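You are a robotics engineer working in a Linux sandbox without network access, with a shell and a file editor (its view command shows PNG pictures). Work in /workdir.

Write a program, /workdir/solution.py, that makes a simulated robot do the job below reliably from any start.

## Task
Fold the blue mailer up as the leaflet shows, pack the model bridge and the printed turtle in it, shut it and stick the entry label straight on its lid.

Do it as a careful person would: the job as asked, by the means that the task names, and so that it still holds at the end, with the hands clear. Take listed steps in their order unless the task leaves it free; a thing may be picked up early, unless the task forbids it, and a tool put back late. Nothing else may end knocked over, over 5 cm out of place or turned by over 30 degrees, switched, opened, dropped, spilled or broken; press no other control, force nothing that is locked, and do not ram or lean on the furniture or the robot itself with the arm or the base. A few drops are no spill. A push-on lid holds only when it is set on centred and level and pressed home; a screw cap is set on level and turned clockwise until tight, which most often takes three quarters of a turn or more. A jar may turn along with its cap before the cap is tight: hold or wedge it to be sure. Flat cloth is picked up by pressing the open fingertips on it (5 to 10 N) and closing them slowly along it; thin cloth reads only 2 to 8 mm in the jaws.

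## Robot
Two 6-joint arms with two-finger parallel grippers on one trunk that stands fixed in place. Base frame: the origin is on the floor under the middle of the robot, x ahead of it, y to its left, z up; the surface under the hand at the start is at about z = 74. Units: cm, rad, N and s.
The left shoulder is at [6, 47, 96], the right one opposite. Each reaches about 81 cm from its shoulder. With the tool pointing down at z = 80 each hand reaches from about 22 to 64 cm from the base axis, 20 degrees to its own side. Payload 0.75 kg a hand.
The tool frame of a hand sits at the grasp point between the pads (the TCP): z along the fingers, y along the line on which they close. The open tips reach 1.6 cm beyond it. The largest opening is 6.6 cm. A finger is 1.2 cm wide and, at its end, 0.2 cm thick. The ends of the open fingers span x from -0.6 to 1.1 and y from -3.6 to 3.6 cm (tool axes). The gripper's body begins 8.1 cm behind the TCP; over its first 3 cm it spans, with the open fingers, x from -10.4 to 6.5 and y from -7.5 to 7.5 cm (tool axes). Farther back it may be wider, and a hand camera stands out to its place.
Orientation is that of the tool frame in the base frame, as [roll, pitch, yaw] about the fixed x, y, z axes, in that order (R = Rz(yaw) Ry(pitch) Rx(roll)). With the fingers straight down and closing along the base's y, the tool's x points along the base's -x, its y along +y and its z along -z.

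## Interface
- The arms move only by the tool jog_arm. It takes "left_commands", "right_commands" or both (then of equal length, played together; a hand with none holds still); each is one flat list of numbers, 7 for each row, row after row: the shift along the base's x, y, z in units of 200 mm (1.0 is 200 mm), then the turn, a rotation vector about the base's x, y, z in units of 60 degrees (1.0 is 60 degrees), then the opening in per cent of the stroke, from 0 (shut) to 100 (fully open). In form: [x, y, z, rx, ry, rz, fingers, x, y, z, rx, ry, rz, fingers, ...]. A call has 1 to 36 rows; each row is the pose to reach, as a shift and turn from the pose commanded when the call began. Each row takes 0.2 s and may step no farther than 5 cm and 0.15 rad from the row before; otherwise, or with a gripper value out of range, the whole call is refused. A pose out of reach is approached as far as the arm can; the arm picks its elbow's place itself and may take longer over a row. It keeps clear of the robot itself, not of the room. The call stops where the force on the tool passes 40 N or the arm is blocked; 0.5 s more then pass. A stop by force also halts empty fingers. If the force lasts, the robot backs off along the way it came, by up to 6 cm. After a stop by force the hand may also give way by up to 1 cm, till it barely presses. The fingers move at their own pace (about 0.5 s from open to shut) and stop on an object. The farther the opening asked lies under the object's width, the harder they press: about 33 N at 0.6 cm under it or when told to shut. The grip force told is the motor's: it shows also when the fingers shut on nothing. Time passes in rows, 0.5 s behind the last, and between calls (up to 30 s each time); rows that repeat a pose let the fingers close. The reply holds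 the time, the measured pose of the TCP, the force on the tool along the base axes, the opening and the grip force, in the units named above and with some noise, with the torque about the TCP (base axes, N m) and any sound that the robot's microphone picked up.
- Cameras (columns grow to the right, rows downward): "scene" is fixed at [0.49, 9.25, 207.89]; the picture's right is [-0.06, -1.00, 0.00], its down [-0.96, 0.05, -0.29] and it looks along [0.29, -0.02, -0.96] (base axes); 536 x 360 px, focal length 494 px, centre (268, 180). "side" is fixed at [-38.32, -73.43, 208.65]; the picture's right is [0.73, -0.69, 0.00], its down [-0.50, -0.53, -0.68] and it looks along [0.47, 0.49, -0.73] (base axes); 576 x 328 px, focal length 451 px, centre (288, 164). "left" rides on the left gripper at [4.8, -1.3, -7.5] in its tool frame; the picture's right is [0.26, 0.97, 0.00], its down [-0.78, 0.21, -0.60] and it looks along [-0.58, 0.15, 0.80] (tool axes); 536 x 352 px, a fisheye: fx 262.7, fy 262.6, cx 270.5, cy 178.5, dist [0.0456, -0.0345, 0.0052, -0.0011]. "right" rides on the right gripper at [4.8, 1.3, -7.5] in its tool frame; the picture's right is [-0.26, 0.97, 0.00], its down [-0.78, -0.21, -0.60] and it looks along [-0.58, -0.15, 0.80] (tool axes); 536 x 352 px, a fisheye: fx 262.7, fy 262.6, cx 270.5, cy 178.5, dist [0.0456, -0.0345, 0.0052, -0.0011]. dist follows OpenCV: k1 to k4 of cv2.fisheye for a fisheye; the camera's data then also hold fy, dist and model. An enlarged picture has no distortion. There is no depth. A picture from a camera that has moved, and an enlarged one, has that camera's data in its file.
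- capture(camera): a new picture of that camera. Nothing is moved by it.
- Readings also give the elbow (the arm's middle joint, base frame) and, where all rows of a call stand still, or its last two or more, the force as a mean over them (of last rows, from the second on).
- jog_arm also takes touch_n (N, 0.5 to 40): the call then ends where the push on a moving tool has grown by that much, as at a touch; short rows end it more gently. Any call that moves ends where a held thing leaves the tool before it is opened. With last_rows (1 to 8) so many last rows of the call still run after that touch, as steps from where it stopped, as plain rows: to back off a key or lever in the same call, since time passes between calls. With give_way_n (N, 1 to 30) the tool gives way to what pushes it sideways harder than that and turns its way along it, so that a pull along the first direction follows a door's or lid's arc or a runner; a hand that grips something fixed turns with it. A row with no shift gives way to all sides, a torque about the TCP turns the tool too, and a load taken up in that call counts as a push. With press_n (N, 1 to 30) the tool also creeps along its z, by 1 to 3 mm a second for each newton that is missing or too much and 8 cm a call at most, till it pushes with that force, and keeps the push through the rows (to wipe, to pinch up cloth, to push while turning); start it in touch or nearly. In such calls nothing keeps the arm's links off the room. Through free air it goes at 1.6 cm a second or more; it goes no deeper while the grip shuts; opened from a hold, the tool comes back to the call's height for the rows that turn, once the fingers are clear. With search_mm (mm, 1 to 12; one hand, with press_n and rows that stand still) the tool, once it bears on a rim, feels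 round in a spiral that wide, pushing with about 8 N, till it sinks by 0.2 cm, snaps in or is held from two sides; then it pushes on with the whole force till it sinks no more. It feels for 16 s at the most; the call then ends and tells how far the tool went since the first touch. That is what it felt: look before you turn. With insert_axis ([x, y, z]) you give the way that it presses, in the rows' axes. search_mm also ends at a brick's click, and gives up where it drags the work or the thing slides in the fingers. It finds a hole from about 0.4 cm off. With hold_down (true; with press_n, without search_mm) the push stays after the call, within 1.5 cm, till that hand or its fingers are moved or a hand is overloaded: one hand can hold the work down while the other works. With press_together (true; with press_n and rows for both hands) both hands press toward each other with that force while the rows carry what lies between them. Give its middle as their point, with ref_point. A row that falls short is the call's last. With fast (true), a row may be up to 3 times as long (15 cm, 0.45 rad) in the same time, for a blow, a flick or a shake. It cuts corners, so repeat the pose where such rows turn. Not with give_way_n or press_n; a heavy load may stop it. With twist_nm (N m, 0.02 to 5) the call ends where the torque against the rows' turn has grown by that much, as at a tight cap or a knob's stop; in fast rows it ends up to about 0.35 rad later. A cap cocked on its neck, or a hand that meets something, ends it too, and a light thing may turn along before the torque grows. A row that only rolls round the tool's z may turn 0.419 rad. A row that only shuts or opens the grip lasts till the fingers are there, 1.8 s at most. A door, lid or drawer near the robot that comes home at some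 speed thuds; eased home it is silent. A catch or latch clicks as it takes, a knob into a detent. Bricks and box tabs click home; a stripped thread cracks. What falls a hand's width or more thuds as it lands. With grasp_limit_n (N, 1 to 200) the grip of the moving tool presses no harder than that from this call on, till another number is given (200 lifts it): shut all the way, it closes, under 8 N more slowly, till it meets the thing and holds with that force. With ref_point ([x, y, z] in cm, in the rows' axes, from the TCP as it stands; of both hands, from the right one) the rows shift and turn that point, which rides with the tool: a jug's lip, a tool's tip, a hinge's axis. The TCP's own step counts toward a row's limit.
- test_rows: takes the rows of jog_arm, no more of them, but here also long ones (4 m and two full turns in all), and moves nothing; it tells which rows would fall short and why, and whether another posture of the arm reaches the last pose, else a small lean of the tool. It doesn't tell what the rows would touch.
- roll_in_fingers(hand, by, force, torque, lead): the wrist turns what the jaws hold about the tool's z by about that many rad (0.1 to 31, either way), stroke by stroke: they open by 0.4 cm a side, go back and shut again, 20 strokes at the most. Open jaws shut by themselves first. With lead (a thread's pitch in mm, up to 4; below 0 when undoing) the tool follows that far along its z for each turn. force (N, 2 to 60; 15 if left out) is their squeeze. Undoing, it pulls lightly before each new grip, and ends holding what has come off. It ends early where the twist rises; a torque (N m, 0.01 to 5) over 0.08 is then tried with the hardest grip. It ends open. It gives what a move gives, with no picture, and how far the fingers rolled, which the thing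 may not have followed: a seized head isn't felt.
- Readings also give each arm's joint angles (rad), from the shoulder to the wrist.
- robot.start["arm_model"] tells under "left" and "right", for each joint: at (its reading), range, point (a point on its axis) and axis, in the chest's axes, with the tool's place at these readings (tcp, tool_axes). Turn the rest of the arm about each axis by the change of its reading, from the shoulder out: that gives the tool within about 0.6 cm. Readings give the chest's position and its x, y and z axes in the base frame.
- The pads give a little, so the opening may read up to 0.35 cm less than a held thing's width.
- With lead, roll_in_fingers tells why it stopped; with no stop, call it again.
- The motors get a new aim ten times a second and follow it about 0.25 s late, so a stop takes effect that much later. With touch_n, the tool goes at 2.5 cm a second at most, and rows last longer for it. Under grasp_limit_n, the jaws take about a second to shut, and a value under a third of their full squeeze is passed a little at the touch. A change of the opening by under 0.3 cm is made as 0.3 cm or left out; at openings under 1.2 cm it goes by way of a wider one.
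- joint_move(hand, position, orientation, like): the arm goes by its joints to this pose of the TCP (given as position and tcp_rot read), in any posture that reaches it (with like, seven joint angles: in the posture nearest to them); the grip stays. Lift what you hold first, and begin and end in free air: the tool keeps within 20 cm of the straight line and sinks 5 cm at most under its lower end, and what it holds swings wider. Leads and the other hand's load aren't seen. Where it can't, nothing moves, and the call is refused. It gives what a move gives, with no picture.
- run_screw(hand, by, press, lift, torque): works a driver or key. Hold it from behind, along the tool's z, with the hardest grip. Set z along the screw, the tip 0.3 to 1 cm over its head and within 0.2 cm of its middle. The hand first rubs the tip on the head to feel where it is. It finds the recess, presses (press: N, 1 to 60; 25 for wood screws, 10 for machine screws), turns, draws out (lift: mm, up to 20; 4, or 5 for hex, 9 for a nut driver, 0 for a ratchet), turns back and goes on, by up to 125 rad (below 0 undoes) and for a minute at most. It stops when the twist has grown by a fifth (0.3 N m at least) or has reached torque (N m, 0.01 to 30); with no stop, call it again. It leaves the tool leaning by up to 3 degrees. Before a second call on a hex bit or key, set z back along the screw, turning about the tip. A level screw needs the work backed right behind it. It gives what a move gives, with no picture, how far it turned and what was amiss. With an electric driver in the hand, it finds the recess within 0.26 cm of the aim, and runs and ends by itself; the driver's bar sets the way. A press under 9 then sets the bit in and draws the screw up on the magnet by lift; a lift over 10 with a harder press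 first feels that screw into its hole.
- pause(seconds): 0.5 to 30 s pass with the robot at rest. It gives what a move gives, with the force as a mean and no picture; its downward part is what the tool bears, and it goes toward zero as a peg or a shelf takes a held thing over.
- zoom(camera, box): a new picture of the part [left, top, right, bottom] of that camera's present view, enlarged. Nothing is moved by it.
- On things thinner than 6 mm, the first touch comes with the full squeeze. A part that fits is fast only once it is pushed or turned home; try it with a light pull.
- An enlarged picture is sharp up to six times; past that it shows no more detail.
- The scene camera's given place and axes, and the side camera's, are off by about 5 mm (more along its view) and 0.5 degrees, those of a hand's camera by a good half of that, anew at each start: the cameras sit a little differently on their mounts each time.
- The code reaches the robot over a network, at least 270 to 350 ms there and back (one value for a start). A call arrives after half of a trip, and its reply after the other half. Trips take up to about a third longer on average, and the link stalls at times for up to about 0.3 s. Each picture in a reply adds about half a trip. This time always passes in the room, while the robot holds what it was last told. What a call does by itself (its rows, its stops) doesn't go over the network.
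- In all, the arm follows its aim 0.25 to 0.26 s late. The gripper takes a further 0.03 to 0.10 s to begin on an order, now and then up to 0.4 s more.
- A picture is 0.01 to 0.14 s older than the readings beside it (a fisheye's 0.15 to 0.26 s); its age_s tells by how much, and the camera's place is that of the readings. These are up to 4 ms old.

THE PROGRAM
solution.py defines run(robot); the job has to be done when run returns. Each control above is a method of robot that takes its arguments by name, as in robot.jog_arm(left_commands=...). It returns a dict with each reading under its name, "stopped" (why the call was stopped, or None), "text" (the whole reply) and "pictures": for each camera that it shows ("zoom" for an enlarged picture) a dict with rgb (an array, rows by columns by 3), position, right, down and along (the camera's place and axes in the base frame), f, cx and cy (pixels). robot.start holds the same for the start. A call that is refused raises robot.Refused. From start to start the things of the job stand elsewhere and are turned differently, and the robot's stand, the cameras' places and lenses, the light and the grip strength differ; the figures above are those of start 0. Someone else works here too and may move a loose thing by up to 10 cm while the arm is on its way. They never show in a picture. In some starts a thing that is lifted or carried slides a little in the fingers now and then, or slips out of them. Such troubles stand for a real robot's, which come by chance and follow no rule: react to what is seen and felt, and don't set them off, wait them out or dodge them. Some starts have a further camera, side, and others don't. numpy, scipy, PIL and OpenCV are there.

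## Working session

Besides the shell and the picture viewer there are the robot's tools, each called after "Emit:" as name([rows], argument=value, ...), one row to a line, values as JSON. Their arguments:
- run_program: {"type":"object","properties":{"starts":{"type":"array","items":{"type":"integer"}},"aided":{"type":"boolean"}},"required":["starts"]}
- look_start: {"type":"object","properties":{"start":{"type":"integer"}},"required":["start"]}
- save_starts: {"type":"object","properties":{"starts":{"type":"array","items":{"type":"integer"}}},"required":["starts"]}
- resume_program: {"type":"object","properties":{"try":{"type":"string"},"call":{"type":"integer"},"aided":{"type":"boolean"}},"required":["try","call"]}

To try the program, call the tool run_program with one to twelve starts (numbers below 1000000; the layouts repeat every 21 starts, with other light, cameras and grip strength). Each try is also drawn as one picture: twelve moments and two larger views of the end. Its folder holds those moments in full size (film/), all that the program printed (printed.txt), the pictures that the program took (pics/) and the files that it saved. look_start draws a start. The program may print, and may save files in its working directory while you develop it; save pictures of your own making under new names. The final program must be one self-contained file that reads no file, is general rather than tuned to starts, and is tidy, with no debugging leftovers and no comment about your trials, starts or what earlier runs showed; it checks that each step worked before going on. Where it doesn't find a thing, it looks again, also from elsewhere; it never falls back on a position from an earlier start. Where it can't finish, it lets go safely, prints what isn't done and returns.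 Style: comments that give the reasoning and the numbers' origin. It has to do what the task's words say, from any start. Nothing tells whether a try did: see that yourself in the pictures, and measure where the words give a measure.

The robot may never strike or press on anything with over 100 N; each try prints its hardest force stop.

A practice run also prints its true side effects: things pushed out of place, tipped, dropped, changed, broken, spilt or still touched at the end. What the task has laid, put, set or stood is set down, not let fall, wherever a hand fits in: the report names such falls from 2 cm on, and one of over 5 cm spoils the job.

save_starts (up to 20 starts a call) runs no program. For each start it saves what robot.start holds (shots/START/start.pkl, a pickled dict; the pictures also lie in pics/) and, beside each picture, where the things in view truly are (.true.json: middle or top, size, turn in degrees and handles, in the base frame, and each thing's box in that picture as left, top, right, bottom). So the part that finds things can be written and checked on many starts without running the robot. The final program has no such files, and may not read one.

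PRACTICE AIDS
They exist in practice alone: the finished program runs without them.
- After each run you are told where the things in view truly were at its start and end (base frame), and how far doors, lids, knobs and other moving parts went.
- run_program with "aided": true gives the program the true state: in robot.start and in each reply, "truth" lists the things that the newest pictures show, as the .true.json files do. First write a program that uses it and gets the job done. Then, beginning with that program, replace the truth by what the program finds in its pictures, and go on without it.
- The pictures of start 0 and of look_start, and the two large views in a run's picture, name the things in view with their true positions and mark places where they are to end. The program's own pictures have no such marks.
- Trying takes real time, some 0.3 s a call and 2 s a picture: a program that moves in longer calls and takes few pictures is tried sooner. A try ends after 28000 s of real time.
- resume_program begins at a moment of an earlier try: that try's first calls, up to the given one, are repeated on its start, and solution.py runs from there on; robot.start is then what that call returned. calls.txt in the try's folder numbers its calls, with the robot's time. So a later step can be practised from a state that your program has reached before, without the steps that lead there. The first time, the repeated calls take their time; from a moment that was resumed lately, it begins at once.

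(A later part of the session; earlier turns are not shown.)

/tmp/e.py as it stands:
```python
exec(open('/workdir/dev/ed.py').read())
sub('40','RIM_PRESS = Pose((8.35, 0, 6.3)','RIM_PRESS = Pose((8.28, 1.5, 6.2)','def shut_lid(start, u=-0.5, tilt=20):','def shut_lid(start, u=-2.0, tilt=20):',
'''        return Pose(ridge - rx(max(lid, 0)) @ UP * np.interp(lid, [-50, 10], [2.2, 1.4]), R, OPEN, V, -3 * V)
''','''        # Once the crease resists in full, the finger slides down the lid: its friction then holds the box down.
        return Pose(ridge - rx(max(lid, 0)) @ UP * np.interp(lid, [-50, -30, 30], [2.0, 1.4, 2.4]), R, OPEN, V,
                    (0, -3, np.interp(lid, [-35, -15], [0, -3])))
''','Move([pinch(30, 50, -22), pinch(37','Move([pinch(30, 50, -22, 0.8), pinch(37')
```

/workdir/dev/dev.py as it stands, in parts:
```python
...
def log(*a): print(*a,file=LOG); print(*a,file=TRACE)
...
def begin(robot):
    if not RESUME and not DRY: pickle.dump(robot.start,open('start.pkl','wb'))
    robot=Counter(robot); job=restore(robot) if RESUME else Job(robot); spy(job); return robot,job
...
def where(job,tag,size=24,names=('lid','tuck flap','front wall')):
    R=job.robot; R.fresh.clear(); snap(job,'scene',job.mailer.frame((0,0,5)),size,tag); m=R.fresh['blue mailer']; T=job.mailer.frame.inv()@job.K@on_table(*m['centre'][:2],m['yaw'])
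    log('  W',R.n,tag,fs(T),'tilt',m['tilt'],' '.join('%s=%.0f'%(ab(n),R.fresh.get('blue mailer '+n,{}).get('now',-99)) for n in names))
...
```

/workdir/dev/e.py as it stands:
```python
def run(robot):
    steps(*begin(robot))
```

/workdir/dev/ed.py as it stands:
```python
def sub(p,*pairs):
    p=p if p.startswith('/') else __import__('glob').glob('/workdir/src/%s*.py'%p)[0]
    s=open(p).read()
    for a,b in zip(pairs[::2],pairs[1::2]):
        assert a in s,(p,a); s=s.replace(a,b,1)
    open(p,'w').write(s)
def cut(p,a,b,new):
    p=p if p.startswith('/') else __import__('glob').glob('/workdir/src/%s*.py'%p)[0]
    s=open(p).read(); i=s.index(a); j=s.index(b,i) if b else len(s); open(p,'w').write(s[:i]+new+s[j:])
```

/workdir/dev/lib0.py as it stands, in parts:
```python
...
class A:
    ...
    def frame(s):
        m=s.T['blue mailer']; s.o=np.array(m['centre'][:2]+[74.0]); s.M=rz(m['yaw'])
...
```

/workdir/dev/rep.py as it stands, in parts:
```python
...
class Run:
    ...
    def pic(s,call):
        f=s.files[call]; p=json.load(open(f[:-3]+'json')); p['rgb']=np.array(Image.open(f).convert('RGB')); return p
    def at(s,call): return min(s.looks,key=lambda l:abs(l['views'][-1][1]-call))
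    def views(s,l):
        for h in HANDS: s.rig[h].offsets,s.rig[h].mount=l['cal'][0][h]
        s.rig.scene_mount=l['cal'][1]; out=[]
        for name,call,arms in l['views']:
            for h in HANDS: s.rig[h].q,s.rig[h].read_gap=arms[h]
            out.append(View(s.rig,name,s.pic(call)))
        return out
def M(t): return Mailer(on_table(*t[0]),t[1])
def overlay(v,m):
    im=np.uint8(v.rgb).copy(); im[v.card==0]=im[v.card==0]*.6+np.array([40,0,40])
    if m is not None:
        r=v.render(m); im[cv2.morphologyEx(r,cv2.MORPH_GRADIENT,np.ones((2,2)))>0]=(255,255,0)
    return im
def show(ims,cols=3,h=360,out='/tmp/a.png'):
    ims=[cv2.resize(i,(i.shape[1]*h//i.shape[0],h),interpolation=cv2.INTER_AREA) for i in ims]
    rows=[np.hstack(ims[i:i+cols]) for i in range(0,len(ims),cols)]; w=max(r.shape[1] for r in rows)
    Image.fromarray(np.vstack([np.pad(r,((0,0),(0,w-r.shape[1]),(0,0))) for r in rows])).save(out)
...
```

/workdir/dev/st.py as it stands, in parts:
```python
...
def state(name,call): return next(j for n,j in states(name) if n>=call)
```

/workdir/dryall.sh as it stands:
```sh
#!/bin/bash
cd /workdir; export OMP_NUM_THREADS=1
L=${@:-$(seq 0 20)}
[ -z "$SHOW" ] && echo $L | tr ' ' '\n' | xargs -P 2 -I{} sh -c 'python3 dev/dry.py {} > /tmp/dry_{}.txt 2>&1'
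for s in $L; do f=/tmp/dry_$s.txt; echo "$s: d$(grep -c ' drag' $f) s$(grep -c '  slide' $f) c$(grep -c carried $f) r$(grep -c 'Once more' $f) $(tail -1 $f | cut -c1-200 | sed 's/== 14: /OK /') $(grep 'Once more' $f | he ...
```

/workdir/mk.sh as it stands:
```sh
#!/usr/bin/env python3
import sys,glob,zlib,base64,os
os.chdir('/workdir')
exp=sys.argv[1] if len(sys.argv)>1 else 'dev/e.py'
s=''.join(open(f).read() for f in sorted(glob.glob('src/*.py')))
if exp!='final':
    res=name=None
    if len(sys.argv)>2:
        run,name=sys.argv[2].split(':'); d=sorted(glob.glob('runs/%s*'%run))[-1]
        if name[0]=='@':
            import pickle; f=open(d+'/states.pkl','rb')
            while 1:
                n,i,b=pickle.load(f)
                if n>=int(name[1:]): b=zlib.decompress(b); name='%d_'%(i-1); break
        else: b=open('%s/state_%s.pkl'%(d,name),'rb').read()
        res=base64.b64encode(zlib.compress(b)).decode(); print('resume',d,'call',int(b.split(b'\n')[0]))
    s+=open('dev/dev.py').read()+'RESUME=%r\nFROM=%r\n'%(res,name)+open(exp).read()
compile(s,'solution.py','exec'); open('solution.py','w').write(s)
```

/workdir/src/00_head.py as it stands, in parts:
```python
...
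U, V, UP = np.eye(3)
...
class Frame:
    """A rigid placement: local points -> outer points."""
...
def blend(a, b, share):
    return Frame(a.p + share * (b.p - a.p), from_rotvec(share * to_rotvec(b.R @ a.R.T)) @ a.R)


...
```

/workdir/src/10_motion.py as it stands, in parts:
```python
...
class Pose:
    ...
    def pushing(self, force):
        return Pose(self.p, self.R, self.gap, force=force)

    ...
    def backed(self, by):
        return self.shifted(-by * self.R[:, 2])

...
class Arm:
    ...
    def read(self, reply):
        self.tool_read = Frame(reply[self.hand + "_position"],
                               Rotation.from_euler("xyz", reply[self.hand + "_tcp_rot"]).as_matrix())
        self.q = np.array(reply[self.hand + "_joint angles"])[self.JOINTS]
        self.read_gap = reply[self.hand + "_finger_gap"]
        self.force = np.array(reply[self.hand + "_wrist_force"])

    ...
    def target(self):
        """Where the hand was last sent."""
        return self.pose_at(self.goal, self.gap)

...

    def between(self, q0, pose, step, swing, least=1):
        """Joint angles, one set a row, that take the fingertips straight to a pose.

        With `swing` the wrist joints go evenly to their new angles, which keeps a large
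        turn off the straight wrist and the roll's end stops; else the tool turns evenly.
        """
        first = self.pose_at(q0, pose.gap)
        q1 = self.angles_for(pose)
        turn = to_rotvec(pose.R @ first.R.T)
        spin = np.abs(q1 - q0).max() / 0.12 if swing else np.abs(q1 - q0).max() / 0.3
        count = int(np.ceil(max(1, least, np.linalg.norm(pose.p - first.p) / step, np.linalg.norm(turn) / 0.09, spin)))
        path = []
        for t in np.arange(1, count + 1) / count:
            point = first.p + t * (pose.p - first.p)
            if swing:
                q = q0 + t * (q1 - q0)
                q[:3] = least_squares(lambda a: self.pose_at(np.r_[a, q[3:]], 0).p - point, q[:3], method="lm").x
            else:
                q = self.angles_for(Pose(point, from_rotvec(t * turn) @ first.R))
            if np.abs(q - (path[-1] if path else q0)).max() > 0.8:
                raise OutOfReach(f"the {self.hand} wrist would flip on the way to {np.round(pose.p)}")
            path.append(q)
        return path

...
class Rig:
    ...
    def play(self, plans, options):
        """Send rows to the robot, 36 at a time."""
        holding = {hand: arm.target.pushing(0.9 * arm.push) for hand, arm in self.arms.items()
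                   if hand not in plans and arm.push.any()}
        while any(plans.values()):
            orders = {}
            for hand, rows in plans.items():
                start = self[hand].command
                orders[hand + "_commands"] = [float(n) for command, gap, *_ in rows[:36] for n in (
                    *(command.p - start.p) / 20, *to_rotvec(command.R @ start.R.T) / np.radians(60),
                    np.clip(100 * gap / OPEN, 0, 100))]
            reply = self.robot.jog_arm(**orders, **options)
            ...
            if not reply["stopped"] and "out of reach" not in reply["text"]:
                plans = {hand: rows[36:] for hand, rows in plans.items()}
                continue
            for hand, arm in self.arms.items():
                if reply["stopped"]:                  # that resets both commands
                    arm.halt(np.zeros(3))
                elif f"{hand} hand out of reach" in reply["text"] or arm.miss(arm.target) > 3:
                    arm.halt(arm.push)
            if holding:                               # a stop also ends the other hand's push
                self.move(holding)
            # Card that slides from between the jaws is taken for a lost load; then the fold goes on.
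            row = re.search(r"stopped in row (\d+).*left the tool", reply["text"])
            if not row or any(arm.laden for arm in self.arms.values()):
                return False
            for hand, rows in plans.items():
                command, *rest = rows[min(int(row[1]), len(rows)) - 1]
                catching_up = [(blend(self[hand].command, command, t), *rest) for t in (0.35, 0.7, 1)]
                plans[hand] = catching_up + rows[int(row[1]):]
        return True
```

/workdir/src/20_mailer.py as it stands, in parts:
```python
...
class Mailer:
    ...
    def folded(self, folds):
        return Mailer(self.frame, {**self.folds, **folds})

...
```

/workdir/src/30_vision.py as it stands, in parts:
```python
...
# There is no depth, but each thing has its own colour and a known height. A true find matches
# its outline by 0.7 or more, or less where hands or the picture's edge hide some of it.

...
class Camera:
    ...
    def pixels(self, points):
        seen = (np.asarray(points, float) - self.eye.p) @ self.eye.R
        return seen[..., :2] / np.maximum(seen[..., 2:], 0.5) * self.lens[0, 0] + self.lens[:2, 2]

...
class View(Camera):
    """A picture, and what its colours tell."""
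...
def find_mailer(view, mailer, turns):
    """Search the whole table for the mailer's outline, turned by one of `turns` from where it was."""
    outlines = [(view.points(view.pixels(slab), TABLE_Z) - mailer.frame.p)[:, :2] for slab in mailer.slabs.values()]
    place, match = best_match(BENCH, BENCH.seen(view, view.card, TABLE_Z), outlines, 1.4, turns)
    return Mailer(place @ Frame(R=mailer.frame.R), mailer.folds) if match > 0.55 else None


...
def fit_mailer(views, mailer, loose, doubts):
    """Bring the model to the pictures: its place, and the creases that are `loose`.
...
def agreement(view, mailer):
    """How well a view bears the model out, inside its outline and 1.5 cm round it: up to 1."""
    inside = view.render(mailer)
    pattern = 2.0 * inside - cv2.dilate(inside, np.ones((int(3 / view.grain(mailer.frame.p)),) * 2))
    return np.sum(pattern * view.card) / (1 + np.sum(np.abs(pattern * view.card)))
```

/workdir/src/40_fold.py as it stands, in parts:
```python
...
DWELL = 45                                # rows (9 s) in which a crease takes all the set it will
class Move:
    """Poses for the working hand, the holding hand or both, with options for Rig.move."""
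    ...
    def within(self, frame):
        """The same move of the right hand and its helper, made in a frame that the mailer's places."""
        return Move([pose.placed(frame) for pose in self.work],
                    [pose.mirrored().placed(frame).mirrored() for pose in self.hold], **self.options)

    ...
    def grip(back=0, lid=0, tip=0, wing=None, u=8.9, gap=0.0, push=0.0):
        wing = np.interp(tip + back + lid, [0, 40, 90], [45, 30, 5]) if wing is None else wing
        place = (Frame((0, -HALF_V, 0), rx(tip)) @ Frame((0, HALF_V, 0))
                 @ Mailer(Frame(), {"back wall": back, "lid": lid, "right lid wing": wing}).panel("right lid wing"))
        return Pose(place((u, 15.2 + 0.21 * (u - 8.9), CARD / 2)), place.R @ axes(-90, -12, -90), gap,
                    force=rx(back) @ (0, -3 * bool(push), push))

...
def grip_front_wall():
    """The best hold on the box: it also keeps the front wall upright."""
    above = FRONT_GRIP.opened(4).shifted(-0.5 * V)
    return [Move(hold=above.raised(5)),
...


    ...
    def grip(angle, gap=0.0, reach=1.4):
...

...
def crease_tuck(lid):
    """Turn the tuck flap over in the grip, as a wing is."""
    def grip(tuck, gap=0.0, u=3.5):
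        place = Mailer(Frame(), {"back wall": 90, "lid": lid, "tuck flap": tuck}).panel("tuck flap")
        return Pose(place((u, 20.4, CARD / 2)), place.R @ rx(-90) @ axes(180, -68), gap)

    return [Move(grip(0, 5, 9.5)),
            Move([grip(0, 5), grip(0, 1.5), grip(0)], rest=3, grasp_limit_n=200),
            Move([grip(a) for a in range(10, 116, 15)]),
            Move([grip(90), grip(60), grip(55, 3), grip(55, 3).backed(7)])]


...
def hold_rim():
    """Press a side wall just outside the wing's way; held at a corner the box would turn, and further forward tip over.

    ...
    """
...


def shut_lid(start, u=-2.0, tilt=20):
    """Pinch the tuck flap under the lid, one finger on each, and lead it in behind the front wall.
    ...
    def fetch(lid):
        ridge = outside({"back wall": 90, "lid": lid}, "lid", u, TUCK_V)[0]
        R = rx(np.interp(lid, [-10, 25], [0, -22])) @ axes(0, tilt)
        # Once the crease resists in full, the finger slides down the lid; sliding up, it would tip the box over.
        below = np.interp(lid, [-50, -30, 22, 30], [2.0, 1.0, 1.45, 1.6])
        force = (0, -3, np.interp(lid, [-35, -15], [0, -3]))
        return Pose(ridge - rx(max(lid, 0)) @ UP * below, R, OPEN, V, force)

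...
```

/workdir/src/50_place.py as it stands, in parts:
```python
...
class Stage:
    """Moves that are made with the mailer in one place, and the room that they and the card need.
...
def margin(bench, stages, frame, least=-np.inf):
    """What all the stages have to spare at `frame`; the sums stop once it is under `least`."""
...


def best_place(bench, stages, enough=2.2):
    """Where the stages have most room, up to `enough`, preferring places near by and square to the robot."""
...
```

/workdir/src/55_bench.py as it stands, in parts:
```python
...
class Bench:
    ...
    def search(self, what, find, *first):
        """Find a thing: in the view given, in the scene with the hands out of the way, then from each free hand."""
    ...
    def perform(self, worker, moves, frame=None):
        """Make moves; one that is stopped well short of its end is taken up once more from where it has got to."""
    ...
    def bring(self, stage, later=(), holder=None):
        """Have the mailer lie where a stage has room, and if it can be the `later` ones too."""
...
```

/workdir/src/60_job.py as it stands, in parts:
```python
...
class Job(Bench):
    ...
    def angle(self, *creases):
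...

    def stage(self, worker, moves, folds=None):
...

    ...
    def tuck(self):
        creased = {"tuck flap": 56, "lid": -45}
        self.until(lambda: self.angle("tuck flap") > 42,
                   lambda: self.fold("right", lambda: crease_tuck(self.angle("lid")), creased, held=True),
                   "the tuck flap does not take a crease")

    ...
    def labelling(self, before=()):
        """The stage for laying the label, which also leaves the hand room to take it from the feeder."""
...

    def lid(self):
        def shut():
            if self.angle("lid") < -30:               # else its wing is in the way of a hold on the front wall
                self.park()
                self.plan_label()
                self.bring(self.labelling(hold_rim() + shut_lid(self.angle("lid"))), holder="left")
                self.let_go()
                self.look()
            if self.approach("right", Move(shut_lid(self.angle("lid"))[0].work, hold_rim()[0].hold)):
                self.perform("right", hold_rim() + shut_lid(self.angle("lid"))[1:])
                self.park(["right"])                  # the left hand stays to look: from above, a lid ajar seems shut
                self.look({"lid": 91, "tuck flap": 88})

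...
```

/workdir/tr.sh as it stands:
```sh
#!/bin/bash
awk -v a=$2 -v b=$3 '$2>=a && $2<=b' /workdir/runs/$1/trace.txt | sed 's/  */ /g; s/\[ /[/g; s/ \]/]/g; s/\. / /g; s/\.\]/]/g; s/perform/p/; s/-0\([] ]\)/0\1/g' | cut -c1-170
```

View /tmp/a.png

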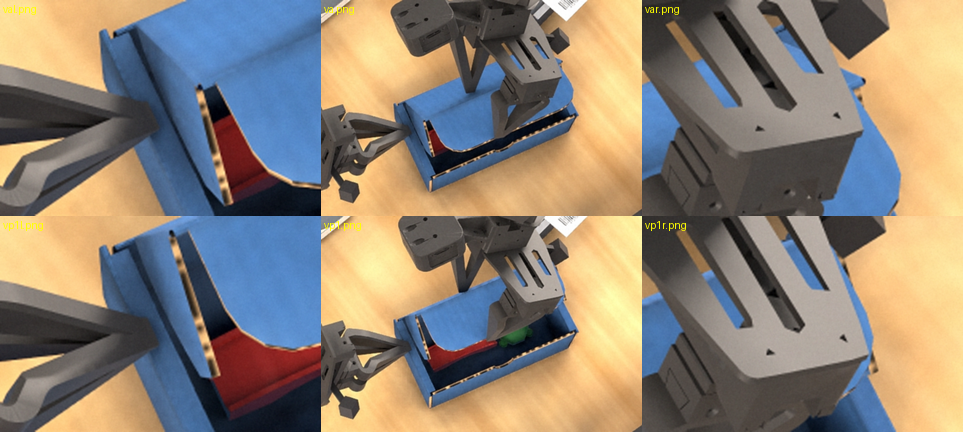

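```bash
cd /workdir && export OMP_NUM_THREADS=1
python3 - <<'E'
exec(open('dev/ed.py').read())
sub('40','''        below = np.interp(lid, [-50, -30, 22, 30], [2.0, 1.0, 1.45, 1.6])
''','''        # More than 2 cm below the ridge, it would leave the flap's end caught between the jaws.
        below = np.interp(lid, [-50, -30, 22, 30], [1.8, 0.75, 1.0, 1.3])
''','Move([grip(a) for a in range(10, 116, 15)]),','Move([grip(a) for a in range(10, 116, 15)], rest=DWELL),',
'Move([grip(90), grip(60), grip(55, 3), grip(55, 3).backed(7)])]','Move([grip(90), grip(66), grip(61, 3), grip(61, 3).backed(7)])]')
sub('60','"tuck flap": 56,','"tuck flap": 60,')
sub('10','''        holding = {hand: arm.target.pushing(0.9 * arm.push) for hand, arm in self.arms.items()
''','''        holding = {hand: (arm.command, arm.gap, arm.goal, arm.drag, arm.push) for hand, arm in self.arms.items()
''','''    def between(self''','''    def way_back(self, row):
        """Rows that take a halted arm back to the command of an earlier row."""
        return [(blend(self.command, row[0], share), *row[1:]) for share in (0.3, 0.6, 0.85, 1)]

    def between(self''')
cut('10','            if holding:     ',None,'''            # Card that slides from between the jaws is taken for a lost load; then the fold goes on.
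            row = re.search(r"stopped in row (\\d+).*left the tool", reply["text"])
            go_on = row and not any(arm.laden for arm in self.arms.values())
            # The other hand's push has ended too; it takes that up again, a little less if it may have been too much.
            self.play({hand: self[hand].way_back(last)[:4 if go_on else 3] for hand, last in holding.items()}, {})
            if not go_on:
                return False
            plans = {hand: self[hand].way_back(rows[:int(row[1])][-1]) + rows[int(row[1]):]
                     for hand, rows in plans.items()}
        return True
''')
E
cat > /tmp/b.py <<'E'
__name__='x'; exec(open('/workdir/dev/rep.py').read())
bm=best_match
def best_match(*a):
    p,m=bm(*a); print('(%.1f %.1f %.0f) %.2f'%(*p.p[:2],p.yaw,m),end='; '); return p,m
r=Run('116_start110'); l=r.at(643); r.views(l); before=M(r.at(624)['fit'])
for call in (644,646):
    v=View(r.rig,'scene',r.pic(call))
    for s in (0,.35,.7,1):
        m=before.folded({'lid':before.folds['lid']*(1-s)+91*s,'tuck flap':56*(1-s)+88*s}); find_mailer(v,m,range(-60,61,3))
    print()
E
python3 /tmp/b.py
```

```text
(16.7 4.0 9) 0.25; (25.7 2.7 3) 0.46; (29.7 1.7 3) 0.53; (29.7 1.7 3) 0.53; 
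(16.7 4.0 9) 0.24; (25.7 2.7 3) 0.45; (29.7 1.7 3) 0.52; (29.7 1.7 3) 0.52; 
```

```bash
cd /workdir && export OMP_NUM_THREADS=1; cat > /tmp/b.py <<'E'
__name__='x'; exec(open('/workdir/dev/rep.py').read())
bm=best_match
def best_match(*a):
    p,m=bm(*a); print('(%.1f %.1f %.0f) %.2f'%(*p.p[:2],p.yaw,m),end=' '); return p,1
r=Run('116_start110'); l=r.at(643); r.views(l); before=M(r.at(624)['fit']); ims=[]
v=View(r.rig,'scene',r.pic(644))
for s in (.35,.7,1):
    m=before.folded({'lid':before.folds['lid']*(1-s)+91*s,'tuck flap':56*(1-s)+88*s}); f=find_mailer(v,m,range(-60,61,3))
    lo=[n for n in ('lid','tuck flap') if n in before.folded({'lid':91,'tuck flap':88}).showing]
    g=fit_mailer([v],f,lo,{'lid':(-78,116)}); print(g.frame.p,g.frame.yaw,g.folds['lid'],agreement(v,g))
    c=v.pixels((29,2,78)).astype(int); ims+=[overlay(v,x)[c[1]-70:c[1]+70,c[0]-70:c[0]+70] for x in (f,g)]
show(ims,6,180)
E
python3 /tmp/b.py
```

```text
(25.7 2.7 3) 0.46 [27.14  2.65 74.  ] -96.10936389261207 -6.860807251253458 0.9060426203312537
(29.7 1.7 3) 0.53 [29.75  1.59 74.  ] -93.9625383454836 80.69744659290595 0.8222206214476792
(29.7 1.7 3) 0.53 [29.88  1.53 74.  ] -92.86912131078871 72.17175738914258 0.8350745452425771
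```

View /tmp/a.png

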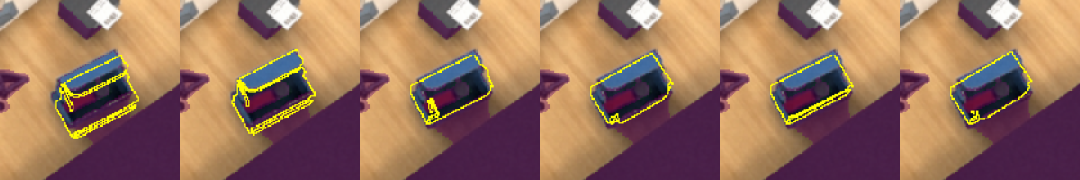

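```bash
cd /workdir && python3 - <<'E'
exec(open('dev/ed.py').read())
sub('30','if match > 0.55 else None','if match > 0.35 else None',"or less where hands or the picture's edge hide some of it.","or by half of that where hands or shadows hide much of it.")
E
cat > dev/x.py <<'E'
DZ=-0.3
def run(robot):
    robot,job=begin(robot)
    M=shut_lid(job.angle('lid'))
    job.perform('right',hold_rim())
    for i,m in enumerate(M[1:7]):
        job.perform('right',[m.within(Frame(DZ*UP*(i<2)))]); where(job,'s%d'%i)
E
./mk.sh dev/x.py 116_start110:@624
```

```text
resume runs/116_start110 call 624
```

Emit:
resume_program(try="116_start110", call=624, aided=true)

```text
start 110: the program ran to its end; ended at 1453 s after 14 calls; force stops 0; side effects: cp box lid is still touched; cp box left roll is still touched; picture: runs/118_start110/film.png
truly, at the start (base frame, cm): blue mailer middle [38.4, 15.2, 74.1], turned 102.0 degrees; model bridge middle [47.6, 39.3, 74.9], turned 4.0 degrees; blue mailer inside top [38.0, 15.1, 74.3], turned 102.0 degrees; printed turtle middle [21.9, 32.7, 74.8], turned -99.0 degrees; entry label middle [43.3, -12.6, 81.5], turned -79.0 degrees; blue mailer left lid wing middle [25.8, 2.6, 74.1], turned to 0.0 degrees (shut 90.0, open 0.0); blue mailer left back ear middle [33.3, 3.4, 74.1], turned to 0.0 degrees (shut 90.0, open 0.0); blue mailer lid middle [23.8, 12.1, 74.1], turned to -0.0 degrees (shut 90.0, open 0.0); blue mailer left outer wall middle [40.7, 3.7, 74.1], turned to -0.0 degrees (shut 90.0, open 0.0); blue mailer back wall middle [31.0, 13.6, 74.1], turned to -0.0 degrees (shut 90.0, open 0.0); blue mailer left wall top middle [41.4, 0.6, 74.1], turned to -0.0 degrees (shut 90.0, open 0.0);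 blue mailer left inner wall middle [42.0, -2.4, 74.1], turned to -0.0 degrees (shut 90.0, open 0.0); blue mailer tuck flap middle [17.0, 10.7, 74.1], turned to -0.0 degrees (shut 90.0, open 0.0); blue mailer right inner wall middle [34.7, 32.8, 74.1], turned to -0.0 degrees (shut 90.0, open 0.0); blue mailer right wall top middle [35.3, 29.7, 74.1], turned to -0.0 degrees (shut 90.0, open 0.0); blue mailer right outer wall middle [36.0, 26.6, 74.1], turned to -0.0 degrees (shut 90.0, open 0.0)
truly, at the end (base frame, cm): blue mailer middle [36.7, 2.5, 74.1], turned -99.0 degrees; model bridge middle [37.2, 5.1, 75.2], turned 81.0 degrees; blue mailer inside top [37.1, 2.4, 74.3], turned -99.0 degrees; printed turtle middle [36.9, -1.3, 75.1], turned -10.0 degrees; entry label middle [43.3, -12.6, 81.5], turned -79.0 degrees; blue mailer left wall top middle [38.0, 10.9, 79.8], turned to 91.7 degrees (shut 90.0, open 0.0); blue mailer left lid wing middle [38.1, 10.1, 77.6], turned to 88.9 degrees (shut 90.0, open 0.0); blue mailer left outer wall middle [38.1, 11.2, 77.0], turned to 89.6 degrees (shut 90.0, open 0.0); blue mailer left back ear middle [40.6, 10.5, 76.8], turned to 89.4 degrees (shut 90.0, open 0.0); blue mailer left inner wall middle [38.0, 10.5, 77.1], turned to 87.6 degrees (shut 90.0, open 0.0); blue mailer front wall middle [32.0, 3.2, 77.0], turned to 89.1 degrees (shut 90.0, open 0.0); blue mailer tuck flap middle [32.3, 3.2, 76.9], turned to 88.0 degrees (shut 90.0, open 0.0); blue mailer left front ear middle [35.4, 11.3, 76.9], turned to 89.4 degrees (shut 90.0, open 0.0); blue mailer lid middle [36.7, 2.5, 79.6], turned to 91.5 degrees (shut 90.0, open 0.0); blue mailer back wall middle [41.2, 1.7, 77.0], turned to 91.4 degrees (shut 90.0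, open 0.0); blue mailer right front ear middle [32.7, -5.5, 76.9], turned to 89.4 degrees (shut 90.0, open 0.0)
truly, parts that move: blue mailer left lid wing turns from 90 (shut) to 0 (open) degrees: 0 at the start, 0 to 149.2 on the way, 88.9 at the end; blue mailer left back ear turns from 90 (shut) to 0 (open) degrees: 0 at the start, -77.6 to 152.5 on the way, 89.4 at the end; blue mailer lid turns from 90 (shut) to 0 (open) degrees: -0 at the start, -99.7 to 91.5 on the way, 91.5 at the end; blue mailer left outer wall turns from 90 (shut) to 0 (open) degrees: -0 at the start, -0.1 to 90.4 on the way, 89.6 at the end; blue mailer back wall turns from 90 (shut) to 0 (open) degrees: -0 at the start, -0 to 160.7 on the way, 91.4 at the end; blue mailer left wall top turns from 90 (shut) to 0 (open) degrees: -0 at the start, -0.2 to 98.8 on the way, 91.7 at the end; blue mailer left inner wall turns from 90 (shut) to 0 (open) degrees: -0 at the start, -0 to 110.4 on the way, 87.6 at the end; blue mailer tuck flap turns from 90 (shut) to 0 (open) degrees: -0 at the start, -0 to 124 on the way, 88 at the end
```

```bash
cd /workdir && sed -i 's/DZ=-0.3/DZ=0.5/' dev/x.py && ./mk.sh dev/x.py 116_start110:@624
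```

```text
resume runs/116_start110 call 624
```

Emit:
resume_program(try="116_start110", call=624, aided=true)

```text
start 110: the program crashed; ended at 1425 s after 2 calls; force stops 0; side effects: cp box left roll is still touched; picture: runs/119_start110/film.png
truly, at the start (base frame, cm): blue mailer middle [38.4, 15.2, 74.1], turned 102.0 degrees; model bridge middle [47.6, 39.3, 74.9], turned 4.0 degrees; blue mailer inside top [38.0, 15.1, 74.3], turned 102.0 degrees; printed turtle middle [21.9, 32.7, 74.8], turned -99.0 degrees; entry label middle [43.3, -12.6, 81.5], turned -79.0 degrees; blue mailer left lid wing middle [25.8, 2.6, 74.1], turned to 0.0 degrees (shut 90.0, open 0.0); blue mailer left back ear middle [33.3, 3.4, 74.1], turned to 0.0 degrees (shut 90.0, open 0.0); blue mailer lid middle [23.8, 12.1, 74.1], turned to -0.0 degrees (shut 90.0, open 0.0); blue mailer left outer wall middle [40.7, 3.7, 74.1], turned to -0.0 degrees (shut 90.0, open 0.0); blue mailer back wall middle [31.0, 13.6, 74.1], turned to -0.0 degrees (shut 90.0, open 0.0); blue mailer left wall top middle [41.4, 0.6, 74.1], turned to -0.0 degrees (shut 90.0, open 0.0); blue mailer left inner wall middle [42.0, -2.4, 74.1], turned to -0.0 degrees (shut 90.0, open 0.0); blue mailer tuck flap middle [17.0, 10.7, 74.1], turned to -0.0 degrees (shut 90.0, open 0.0); blue mailer right inner wall middle [34.7, 32.8, 74.1], turned to -0.0 degrees (shut 90.0, open 0.0); blue mailer right wall top middle [35.3, 29.7, 74.1], turned to -0.0 degrees (shut 90.0, open 0.0); blue mailer right outer wall middle [36.0, 26.6, 74.1], turned to -0.0 degrees (shut 90.0, open 0.0)
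truly, at the end (base frame, cm): blue mailer middle [36.4, 2.5, 74.1], turned -100.0 degrees; model bridge middle [37.1, 5.2, 75.2], turned 79.0 degrees; blue mailer inside top [36.8, 2.5, 74.3], turned -100.0 degrees; printed turtle middle [36.5, -1.3, 75.1], turned -11.0 degrees; entry label middle [43.3, -12.6, 81.5], turned -79.0 degrees; blue mailer left wall top middle [37.9, 10.9, 79.8], turned to 91.5 degrees (shut 90.0, open 0.0); blue mailer left outer wall middle [38.0, 11.2, 77.0], turned to 89.9 degrees (shut 90.0, open 0.0); blue mailer left inner wall middle [37.9, 10.5, 77.1], turned to 87.7 degrees (shut 90.0, open 0.0); blue mailer right lid wing middle [42.4, -6.4, 83.9], turned to 88.5 degrees (shut 90.0, open 0.0); blue mailer left lid wing middle [45.2, 8.8, 83.9], turned to 87.9 degrees (shut 90.0, open 0.0); blue mailer tuck flap middle [48.8, 0.3, 86.8], turned to 54.6 degrees (shut 90.0, open 0.0); blue mailer lid middle [44.8, 1.0, 82.1], turned to -60.2 degrees (shut 90.0, open 0.0); blue mailer back wall middle [41.0, 1.7, 77.0], turned to 90.2 degrees (shut 90.0, open 0.0); blue mailer front wall middle [31.8, 3.4, 77.0], turned to 90.2 degrees (shut 90.0, open 0.0); label feeder middle [48.0, -11.6, 77.7], turned -79.0 degrees; blue mailer right wall top middle [34.9, -5.8, 79.9], turned to 89.4 degrees (shut 90.0, open 0.0)
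truly, parts that move: blue mailer left lid wing turns from 90 (shut) to 0 (open) degrees: 0 at the start, 0 to 87.9 on the way, 87.9 at the end; blue mailer left back ear turns from 90 (shut) to 0 (open) degrees: 0 at the start, 0 to 0 on the way, 0 at the end; blue mailer lid turns from 90 (shut) to 0 (open) degrees: -0 at the start, -60.2 to -0 on the way, -60.2 at the end; blue mailer left outer wall turns from 90 (shut) to 0 (open) degrees: -0 at the start, -0 to 89.9 on the way, 89.9 at the end; blue mailer back wall turns from 90 (shut) to 0 (open) degrees: -0 at the start, -0 to 90.2 on the way, 90.2 at the end; blue mailer left wall top turns from 90 (shut) to 0 (open) degrees: -0 at the start, -0 to 91.5 on the way, 91.5 at the end; blue mailer left inner wall turns from 90 (shut) to 0 (open) degrees: -0 at the start, -0 to 87.7 on the way, 87.7 at the end; blue mailer tuck flap turns from 90 (shut) to 0 (open) degrees: -0 at the start, -0 to 54.6 on the way, 54.6 at the end
Traceback (most recent call last):
  File "solution.py", line 2459, in run
    job.perform('right',[m.within(Frame(DZ*UP*(i<2)))]); where(job,'s%d'%i)
    ~~~~~~~~~~~^^^^^^^^^^^^^^^^^^^^^^^^^^^^^^^^^^^^^^^^
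  File "solution.py", line 1867, in perform
    through = self.rig.move(paths, **move.options)
  File "solution.py", line 2373, in f
    r=old(s,*a,**k); after(s,r,*a,**k); return r
  File "solution.py", line 2373, in f
    r=old(s,*a,**k); after(s,r,*a,**k); return r
  File "solution.py", line 393, in move
    plans = {hand: self[hand].plan([poses] if isinstance(poses, Pose) else poses, step, swing)
                   ~~~~~~~~~~~~~~~^^^^^^^^^^^^^^^^^^^^^^^^^^^^^^^^^^^^^^^^^^^^^^^^^^^^^^^^^^^^
  File "solution.py", line 352, in plan
    path = [q0] * ramp + self.between(q0, pose, step, swing)
                         ~~~~~~~~~~~~^^^^^^^^^^^^^^^^^^^^^^^
  File "solution.py", line 325, in between
    q1 = self.angles_for(pose)
  File "solution.py", line 258, in angles_for
    raise OutOfReach(f"the {self.hand} arm cannot take its hand to {np.round(pose.p)}")
<run_path>.OutOfReach: the right arm cannot take its hand to [48.  3. 88.]
```

```bash
cd /workdir && for r in 118 119; do ./tr.sh ${r}_start110 0 999 | sed 's/f l \[-8.3 1.5 6.2\]//'; done
```

```text
 m 625 f l [-8.3 1.5 7.4] e[0 -0.1 0] F[0 -6 3] g0.0
 m 626  e[0 -0.2 -0.2] F[-2 -4 13] g0.0
 m 627  e[0 -0.2 -0.2] F[-1 -3 11] g0.0 | r [-2 -2.1 13.5] e[0 -0.8 -0.3] F[-1 1 3] g6.4
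 W 628 s0 (0.2 -0.3 0) tilt 0 lid=37 tf=55 fw=90
 m 629  e[0 -0.2 -0.2] F[-1 -2 11] g0.0 | r [-2 -1.4 8.6] e[0.2 0.6 0.1] F[-11 2 0] g6.2
 W 630 s1 (0.2 -0.3 0) tilt 0 lid=48 tf=106 fw=90
 m 631  e[0 -0.1 -0.2] F[-1 -3 12] g0.0 | r [-2 -0.9 8.4] e[0.2 0.3 -0.1] F[-11 1 0] g4.3
 W 632 s2 (0.1 -0.0 1) tilt 0 lid=48 tf=124 fw=90
 m 633  e[0 -0.1 -0.2] F[-2 -2 11] g0.0 | r [-2 -1.3 6.7] e[0.3 0.4 0.1] F[0 -1 7] g4.7
 W 634 s3 (0.1 -0.0 1) tilt 0 lid=61 tf=122 fw=90
 m 635  e[0 -0.1 -0.2] F[-1 -3 12] g0.0 | r [-2 -3.9 6.3] e[0.5 1.5 -0.4] F[-1 2 7] g4.8
 W 636 s4 (0.1 -0.0 1) tilt 0 lid=92 tf=88 fw=89
 m 637  e[0 -0.2 -0.2] F[-2 -2 13] g0.0 | r [-2 -5.7 6.1] e[0.3 -0.2 -0.4] F[4 -1 15] g4.7
 W 638 s5 (0.1 -0.0 1) tilt 0 lid=92 tf=88 fw=89
 m 625 f l [-8.3 1.5 7.4] e[0 -0.1 0] F[-1 -5 3] g0.0
 m 626  e[0 -0.2 -0.2] F[-2 -5 13] g0.0
```

```bash
cd /workdir && export OMP_NUM_THREADS=1; cat dev/st.py; cat > /tmp/c.py <<'E'
import glob,pickle,re,sys
exec(''.join(open(f).read() for f in sorted(glob.glob('/workdir/src/*.py')))); exec(open('/workdir/dev/st.py').read())
seen=set()
for d in sorted(glob.glob('/workdir/runs/11[36]_*')):
    n=d.split('/')[-1]; lay=int(n.split('start')[1])%21
    if lay in seen: continue
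    seen.add(lay); c=int(re.search(r'== 12: call (\d+)',open(d+'/log.txt').read())[1]); j=state(n,c+5)
    if not j.label_way: print(lay,'?'); continue
    mv=hold_rim()+shut_lid(j.angle('lid')); g=Stage('right',grip_front_wall()); o=[]
    for st in ([j.labelling(mv),g],[j.stage('right',mv),g],[j.labelling()]):
        p=best_place(j,st); m=margin(j,st,p); o.append('%.1f (%.0f %.0f %.0f)'%(m,*p.p[:2],p.yaw))
        if m>1.5 and len(o)==1: o=['%.1f'%m]; break
    print(lay,*o,end=' | ')
E
python3 /tmp/c.py
```

```text
import io,zlib,pickle
def states(name):
    f=open('/workdir/runs/%s/states.pkl'%name,'rb')
    while 1:
        try: n,i,b=pickle.load(f)
        except EOFError: return
        g=io.BytesIO(zlib.decompress(b)); g.readline(); u=pickle.Unpickler(g); u.persistent_load=lambda k: None if k=='robot' else globals()[k]
        yield n,u.load()
def state(name,call): return next(j for n,j in states(name) if n>=call)
15 0.1 (34 0 -85) 2.3 (34 -3 -90) 1.6 (36 4 -85) | 16 1.1 (38 -6 -85) 2.3 (34 -2 -90) 2.2 (41 -2 -85) | 17 1.3 (38 -3 -100) 2.2 (34 -8 -90) 2.4 (39 2 -95) | 18 1.5 | 19 1.1 (38 -6 -85) 2.3 (34 -2 -90) 2.2 (41 0 -85) | 20 1.6 | 0 0.8 (39 -3 -95) 2.3 (34 -8 -90) 2.1 (41 -2 -85) | 1 0.8 (37 0 -100) 2.2 (34 -2 -95) 1.8 (37 3 -90) | 3 1.0 (39 -4 -90) 2.5 (34 -2 -90) 1.9 (42 0 -90) | 5 -0.4 (36 3 -100) 1.6 (33 4 -110) 1.6 (33 3 -70) | 6 0.9 (38 -6 -90) 2.4 (34 -2 -90) 1.4 (41 2 -90) | 11 0.8 (39 -2 -100) 2.4 (34 -2 -90) 2.1 (41 0 -85) | 2 1.7 | 4 0.8 (39 -4 -90) 2.2 (38 -6 -90) 1.4 (40 4 -105) | 7 0.9 (40 -2 -105) 2.5 (34 -2 -90) 2.0 (42 0 -90) | 8 0.5 (39 -4 -90) 2.3 (34 -2 -90) 2.1 (40 -6 -60) | 9 1.0 (39 -4 -90) 2.6 (34 -2 -90) 1.9 (42 0 -90) | 10 1.5 (37 -3 -95) 2.6 (34 -9 -90) 2.2 (38 0 -95) | 12 1.0 (38 -6 -90) 2.2 (38 -8 -90) 1.5 (41 0 -90) | 13 0.6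 (39 -4 -90) 2.4 (34 -2 -90) 2.3 (36 -4 -55) | 14 0.8 (38 -4 -90) 2.3 (34 -2 -90) 1.9 (42 0 -90) | 
```

```bash
cd /workdir && python3 - <<'E'
exec(open('dev/ed.py').read())
sub('60','''                self.bring(self.labelling(hold_rim() + shut_lid(self.angle("lid"))), holder="left")
''','''                shutting = hold_rim() + shut_lid(self.angle("lid"))
                stage = self.labelling(shutting)
                if margin(self, [stage], best_place(self, [stage])) < 0.7:    # then the shut box is moved once more
                    stage = self.stage("right", shutting)
                self.bring(stage, holder="left")
''')
E
(./dryall.sh > /tmp/dryall.txt 2>&1; cat /tmp/dryall.txt | sed 's/ s sim.*//' | tr '\n' ';')
```

```text
Still running in the background as job /tmp/bash_jobs.1000/9e2374ef4744 (pid 25097).
```

```bash
cd /workdir && sed 's/ call [0-9]*, .*real//' /tmp/dryall.txt | tr '\n' ';'; echo; tail -n 12 /tmp/dry_5.txt | grep -v label_in; tail -n 12 /tmp/dry_15.txt | grep -v label_in
```

```text
0: d2 s6 c4 r0 OK ;1: d3 s5 c4 r0 OK ;2: d2 s4 c4 r0 OK ;3: d3 s9 c3 r0 OK ;4: d3 s4 c3 r0 OK ;5: d4 s9 c4 r0 OK ;6: d2 s7 c4 r0 OK ;7: d3 s10 c3 r0 OK ;8: d2 s4 c4 r0 OK ;9: d3 s5 c4 r0 OK ;10: d2 s7 c4 r0 OK ;11: d3 s6 c4 r0 OK ;12: d2 s4 c2 r0 OK ;13: d2 s4 c4 r0 OK ;14: d2 s8 c3 r0 OK ;15: d2 s6 c4 r0 OK ;16: d2 s5 c4 r0 OK ;17: d2 s6 c4 r0 OK ;18: d3 s6 c4 r0 OK ;19: d3 s8 c4 r0 OK ;20: d2 s5 c3 r0 OK ;
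  L 522 (30.0 -10.5 -105) a1.00  lid=-50 rlw=91
== 12: call 522, 1095 s sim, 104 real
  slide 530 (33.0 3.0 -115) got (33.0 3.0 -115)
  L 552 (33.0 3.0 -115) a1.00  lid=91 tf=88
== 13: call 552, 1164 s sim, 110 real
  drag 567 (34.0 3.0 -70) got (34.2 3.6 -73)
== 14: call 601, 1281 s sim, 115 real
  L 461 (30.0 -16.5 -110) a1.00  rlw=20
  L 472 (30.0 -16.5 -110) a1.00  lid=-50 rlw=91
== 12: call 472, 981 s sim, 67 real
  slide 481 (39.0 -1.5 -100) got (39.0 -1.5 -100)
  L 504 (39.0 -1.5 -100) a1.00  lid=91 tf=88
== 13: call 504, 1052 s sim, 73 real
== 14: call 537, 1130 s sim, 75 real
```

```bash
cd /workdir && ./mk.sh dev/e.py 116_start110:10
```

```text
resume runs/116_start110 call 542
```

Emit:
resume_program(try="116_start110", call=542, aided=true)

```text
start 110: the program ran to its end; ended at 1588 s after 149 calls; force stops 0; side effects: none; picture: runs/120_start110/film.png
truly, at the start (base frame, cm): blue mailer middle [38.4, 15.2, 74.1], turned 102.0 degrees; model bridge middle [47.6, 39.3, 74.9], turned 4.0 degrees; blue mailer inside top [38.0, 15.1, 74.3], turned 102.0 degrees; printed turtle middle [21.9, 32.7, 74.8], turned -99.0 degrees; entry label middle [43.3, -12.6, 81.5], turned -79.0 degrees; blue mailer left lid wing middle [25.8, 2.6, 74.1], turned to 0.0 degrees (shut 90.0, open 0.0); blue mailer left back ear middle [33.3, 3.4, 74.1], turned to 0.0 degrees (shut 90.0, open 0.0); blue mailer lid middle [23.8, 12.1, 74.1], turned to -0.0 degrees (shut 90.0, open 0.0); blue mailer left outer wall middle [40.7, 3.7, 74.1], turned to -0.0 degrees (shut 90.0, open 0.0); blue mailer back wall middle [31.0, 13.6, 74.1], turned to -0.0 degrees (shut 90.0, open 0.0); blue mailer left wall top middle [41.4, 0.6, 74.1], turned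 to -0.0 degrees (shut 90.0, open 0.0); blue mailer left inner wall middle [42.0, -2.4, 74.1], turned to -0.0 degrees (shut 90.0, open 0.0); blue mailer tuck flap middle [17.0, 10.7, 74.1], turned to -0.0 degrees (shut 90.0, open 0.0); blue mailer right inner wall middle [34.7, 32.8, 74.1], turned to -0.0 degrees (shut 90.0, open 0.0); blue mailer right wall top middle [35.3, 29.7, 74.1], turned to -0.0 degrees (shut 90.0, open 0.0); blue mailer right outer wall middle [36.0, 26.6, 74.1], turned to -0.0 degrees (shut 90.0, open 0.0)
truly, at the end (base frame, cm): blue mailer middle [34.5, 2.5, 74.1], turned -75.0 degrees; model bridge middle [33.8, 5.3, 75.2], turned 105.0 degrees; blue mailer inside top [34.9, 2.6, 74.3], turned -75.0 degrees; printed turtle middle [36.2, -0.7, 75.1], turned 14.0 degrees; entry label middle [34.8, 0.7, 79.8], turned -75.0 degrees; blue mailer left wall top middle [32.2, 10.8, 79.8], turned to 91.7 degrees (shut 90.0, open 0.0); blue mailer left outer wall middle [32.2, 11.1, 77.0], turned to 89.5 degrees (shut 90.0, open 0.0); blue mailer left back ear middle [34.7, 11.4, 76.8], turned to 89.4 degrees (shut 90.0, open 0.0); blue mailer left inner wall middle [32.3, 10.4, 77.1], turned to 87.6 degrees (shut 90.0, open 0.0); blue mailer left lid wing middle [32.6, 10.1, 77.6], turned to 88.9 degrees (shut 90.0, open 0.0); blue mailer left front ear middle [29.7, 10.1, 76.9], turned to 89.4 degrees (shut 90.0, open 0.0)
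truly, parts that move: blue mailer left lid wing turns from 90 (shut) to 0 (open) degrees: 0 at the start, 0 to 149.2 on the way, 88.9 at the end; blue mailer left back ear turns from 90 (shut) to 0 (open) degrees: 0 at the start, -77.6 to 152.5 on the way, 89.4 at the end; blue mailer lid turns from 90 (shut) to 0 (open) degrees: -0 at the start, -99.7 to 91.5 on the way, 91.5 at the end; blue mailer left outer wall turns from 90 (shut) to 0 (open) degrees: -0 at the start, -0.1 to 90.4 on the way, 89.5 at the end; blue mailer back wall turns from 90 (shut) to 0 (open) degrees: -0 at the start, -0 to 160.7 on the way, 91.3 at the end; blue mailer left wall top turns from 90 (shut) to 0 (open) degrees: -0 at the start, -0.2 to 98.8 on the way, 91.7 at the end; blue mailer left inner wall turns from 90 (shut) to 0 (open) degrees: -0 at the start, -0 to 110.4 on the way, 87.6 at the end; blue mailer tuck flap turns from 90 (shut) to 0 (open) degrees: -0 at the start, -0 to 126.4 on the way, 88 at the end
```

```bash
cd /workdir && cut -c1-130 runs/120_start110/log.txt; grep -- "-1.4  8.9\]" runs/120_start110/trace.txt
```

```text
  l 560 (30.2 -11.9 -100) a0.97  e(0.0 0.4 0)
  slide 560 (30.0 -12.0 -100) got (30.2 -11.9 -100)
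  l 565 (30.3 -11.9 -100) a0.96  e(0.0 0.4 0)
  L 572 (30.3 -11.9 -100) a0.94  e(0.0 0.4 1) lid=-58 tf=64/63
== 11: call 572, 1294 s sim, 135 real
  l 577 (30.3 -11.9 -100) a0.96  e(0.0 0.4 1)
  L 583 (30.4 -11.8 -100) a0.97  e(-0.0 0.4 0) rlw=26/24
  slide 590 (29.0 19.5 -115) got (28.9 19.6 -115)
  L 601 (28.8 19.7 -116) a0.99  e(0.0 0.2 0) lid=-58 rlw=92/89
== 12: call 601, 1371 s sim, 273 real
  slide 609 (33.0 6.0 -110) got (33.0 5.9 -110)
  L 631 (33.2 5.9 -111) a0.96  e(-0.0 0.1 -1) lid=97/92 tf=88/88
== 13: call 631, 1450 s sim, 387 real
  label_in 634 None
  drag 646 (34.0 3.0 -70) got (35.4 3.2 -86)
  drag 657 (34.0 3.0 -70) got (34.2 2.9 -75)
  label_in 670 (-0.2 -0.4 3)
  label_in 680 (0.1 -0.3 0)
  label_in 682 (0.1 -0.3 0)
  label_in 691 (0.0 -0.3 0)
== 14: call 691, 1587 s sim, 520 real
    m 622 f l [-8.3  1.5  6.2] e[-0.  -0.1 -0.2] F[ 1 -4 12] g0.0 | r [-2.  -1.4  8.9] e[0.1 0.9 0.1] F[ 1 -2  3] g6.2
```

```bash
cd /workdir; cp -r src bak120; ./mk.sh final; wc -l solution.py; awk 'length>120' solution.py | wc -l; grep -n "open(\|pickle\|truth\|log(" solution.py
```

```text
2338 solution.py
0
```

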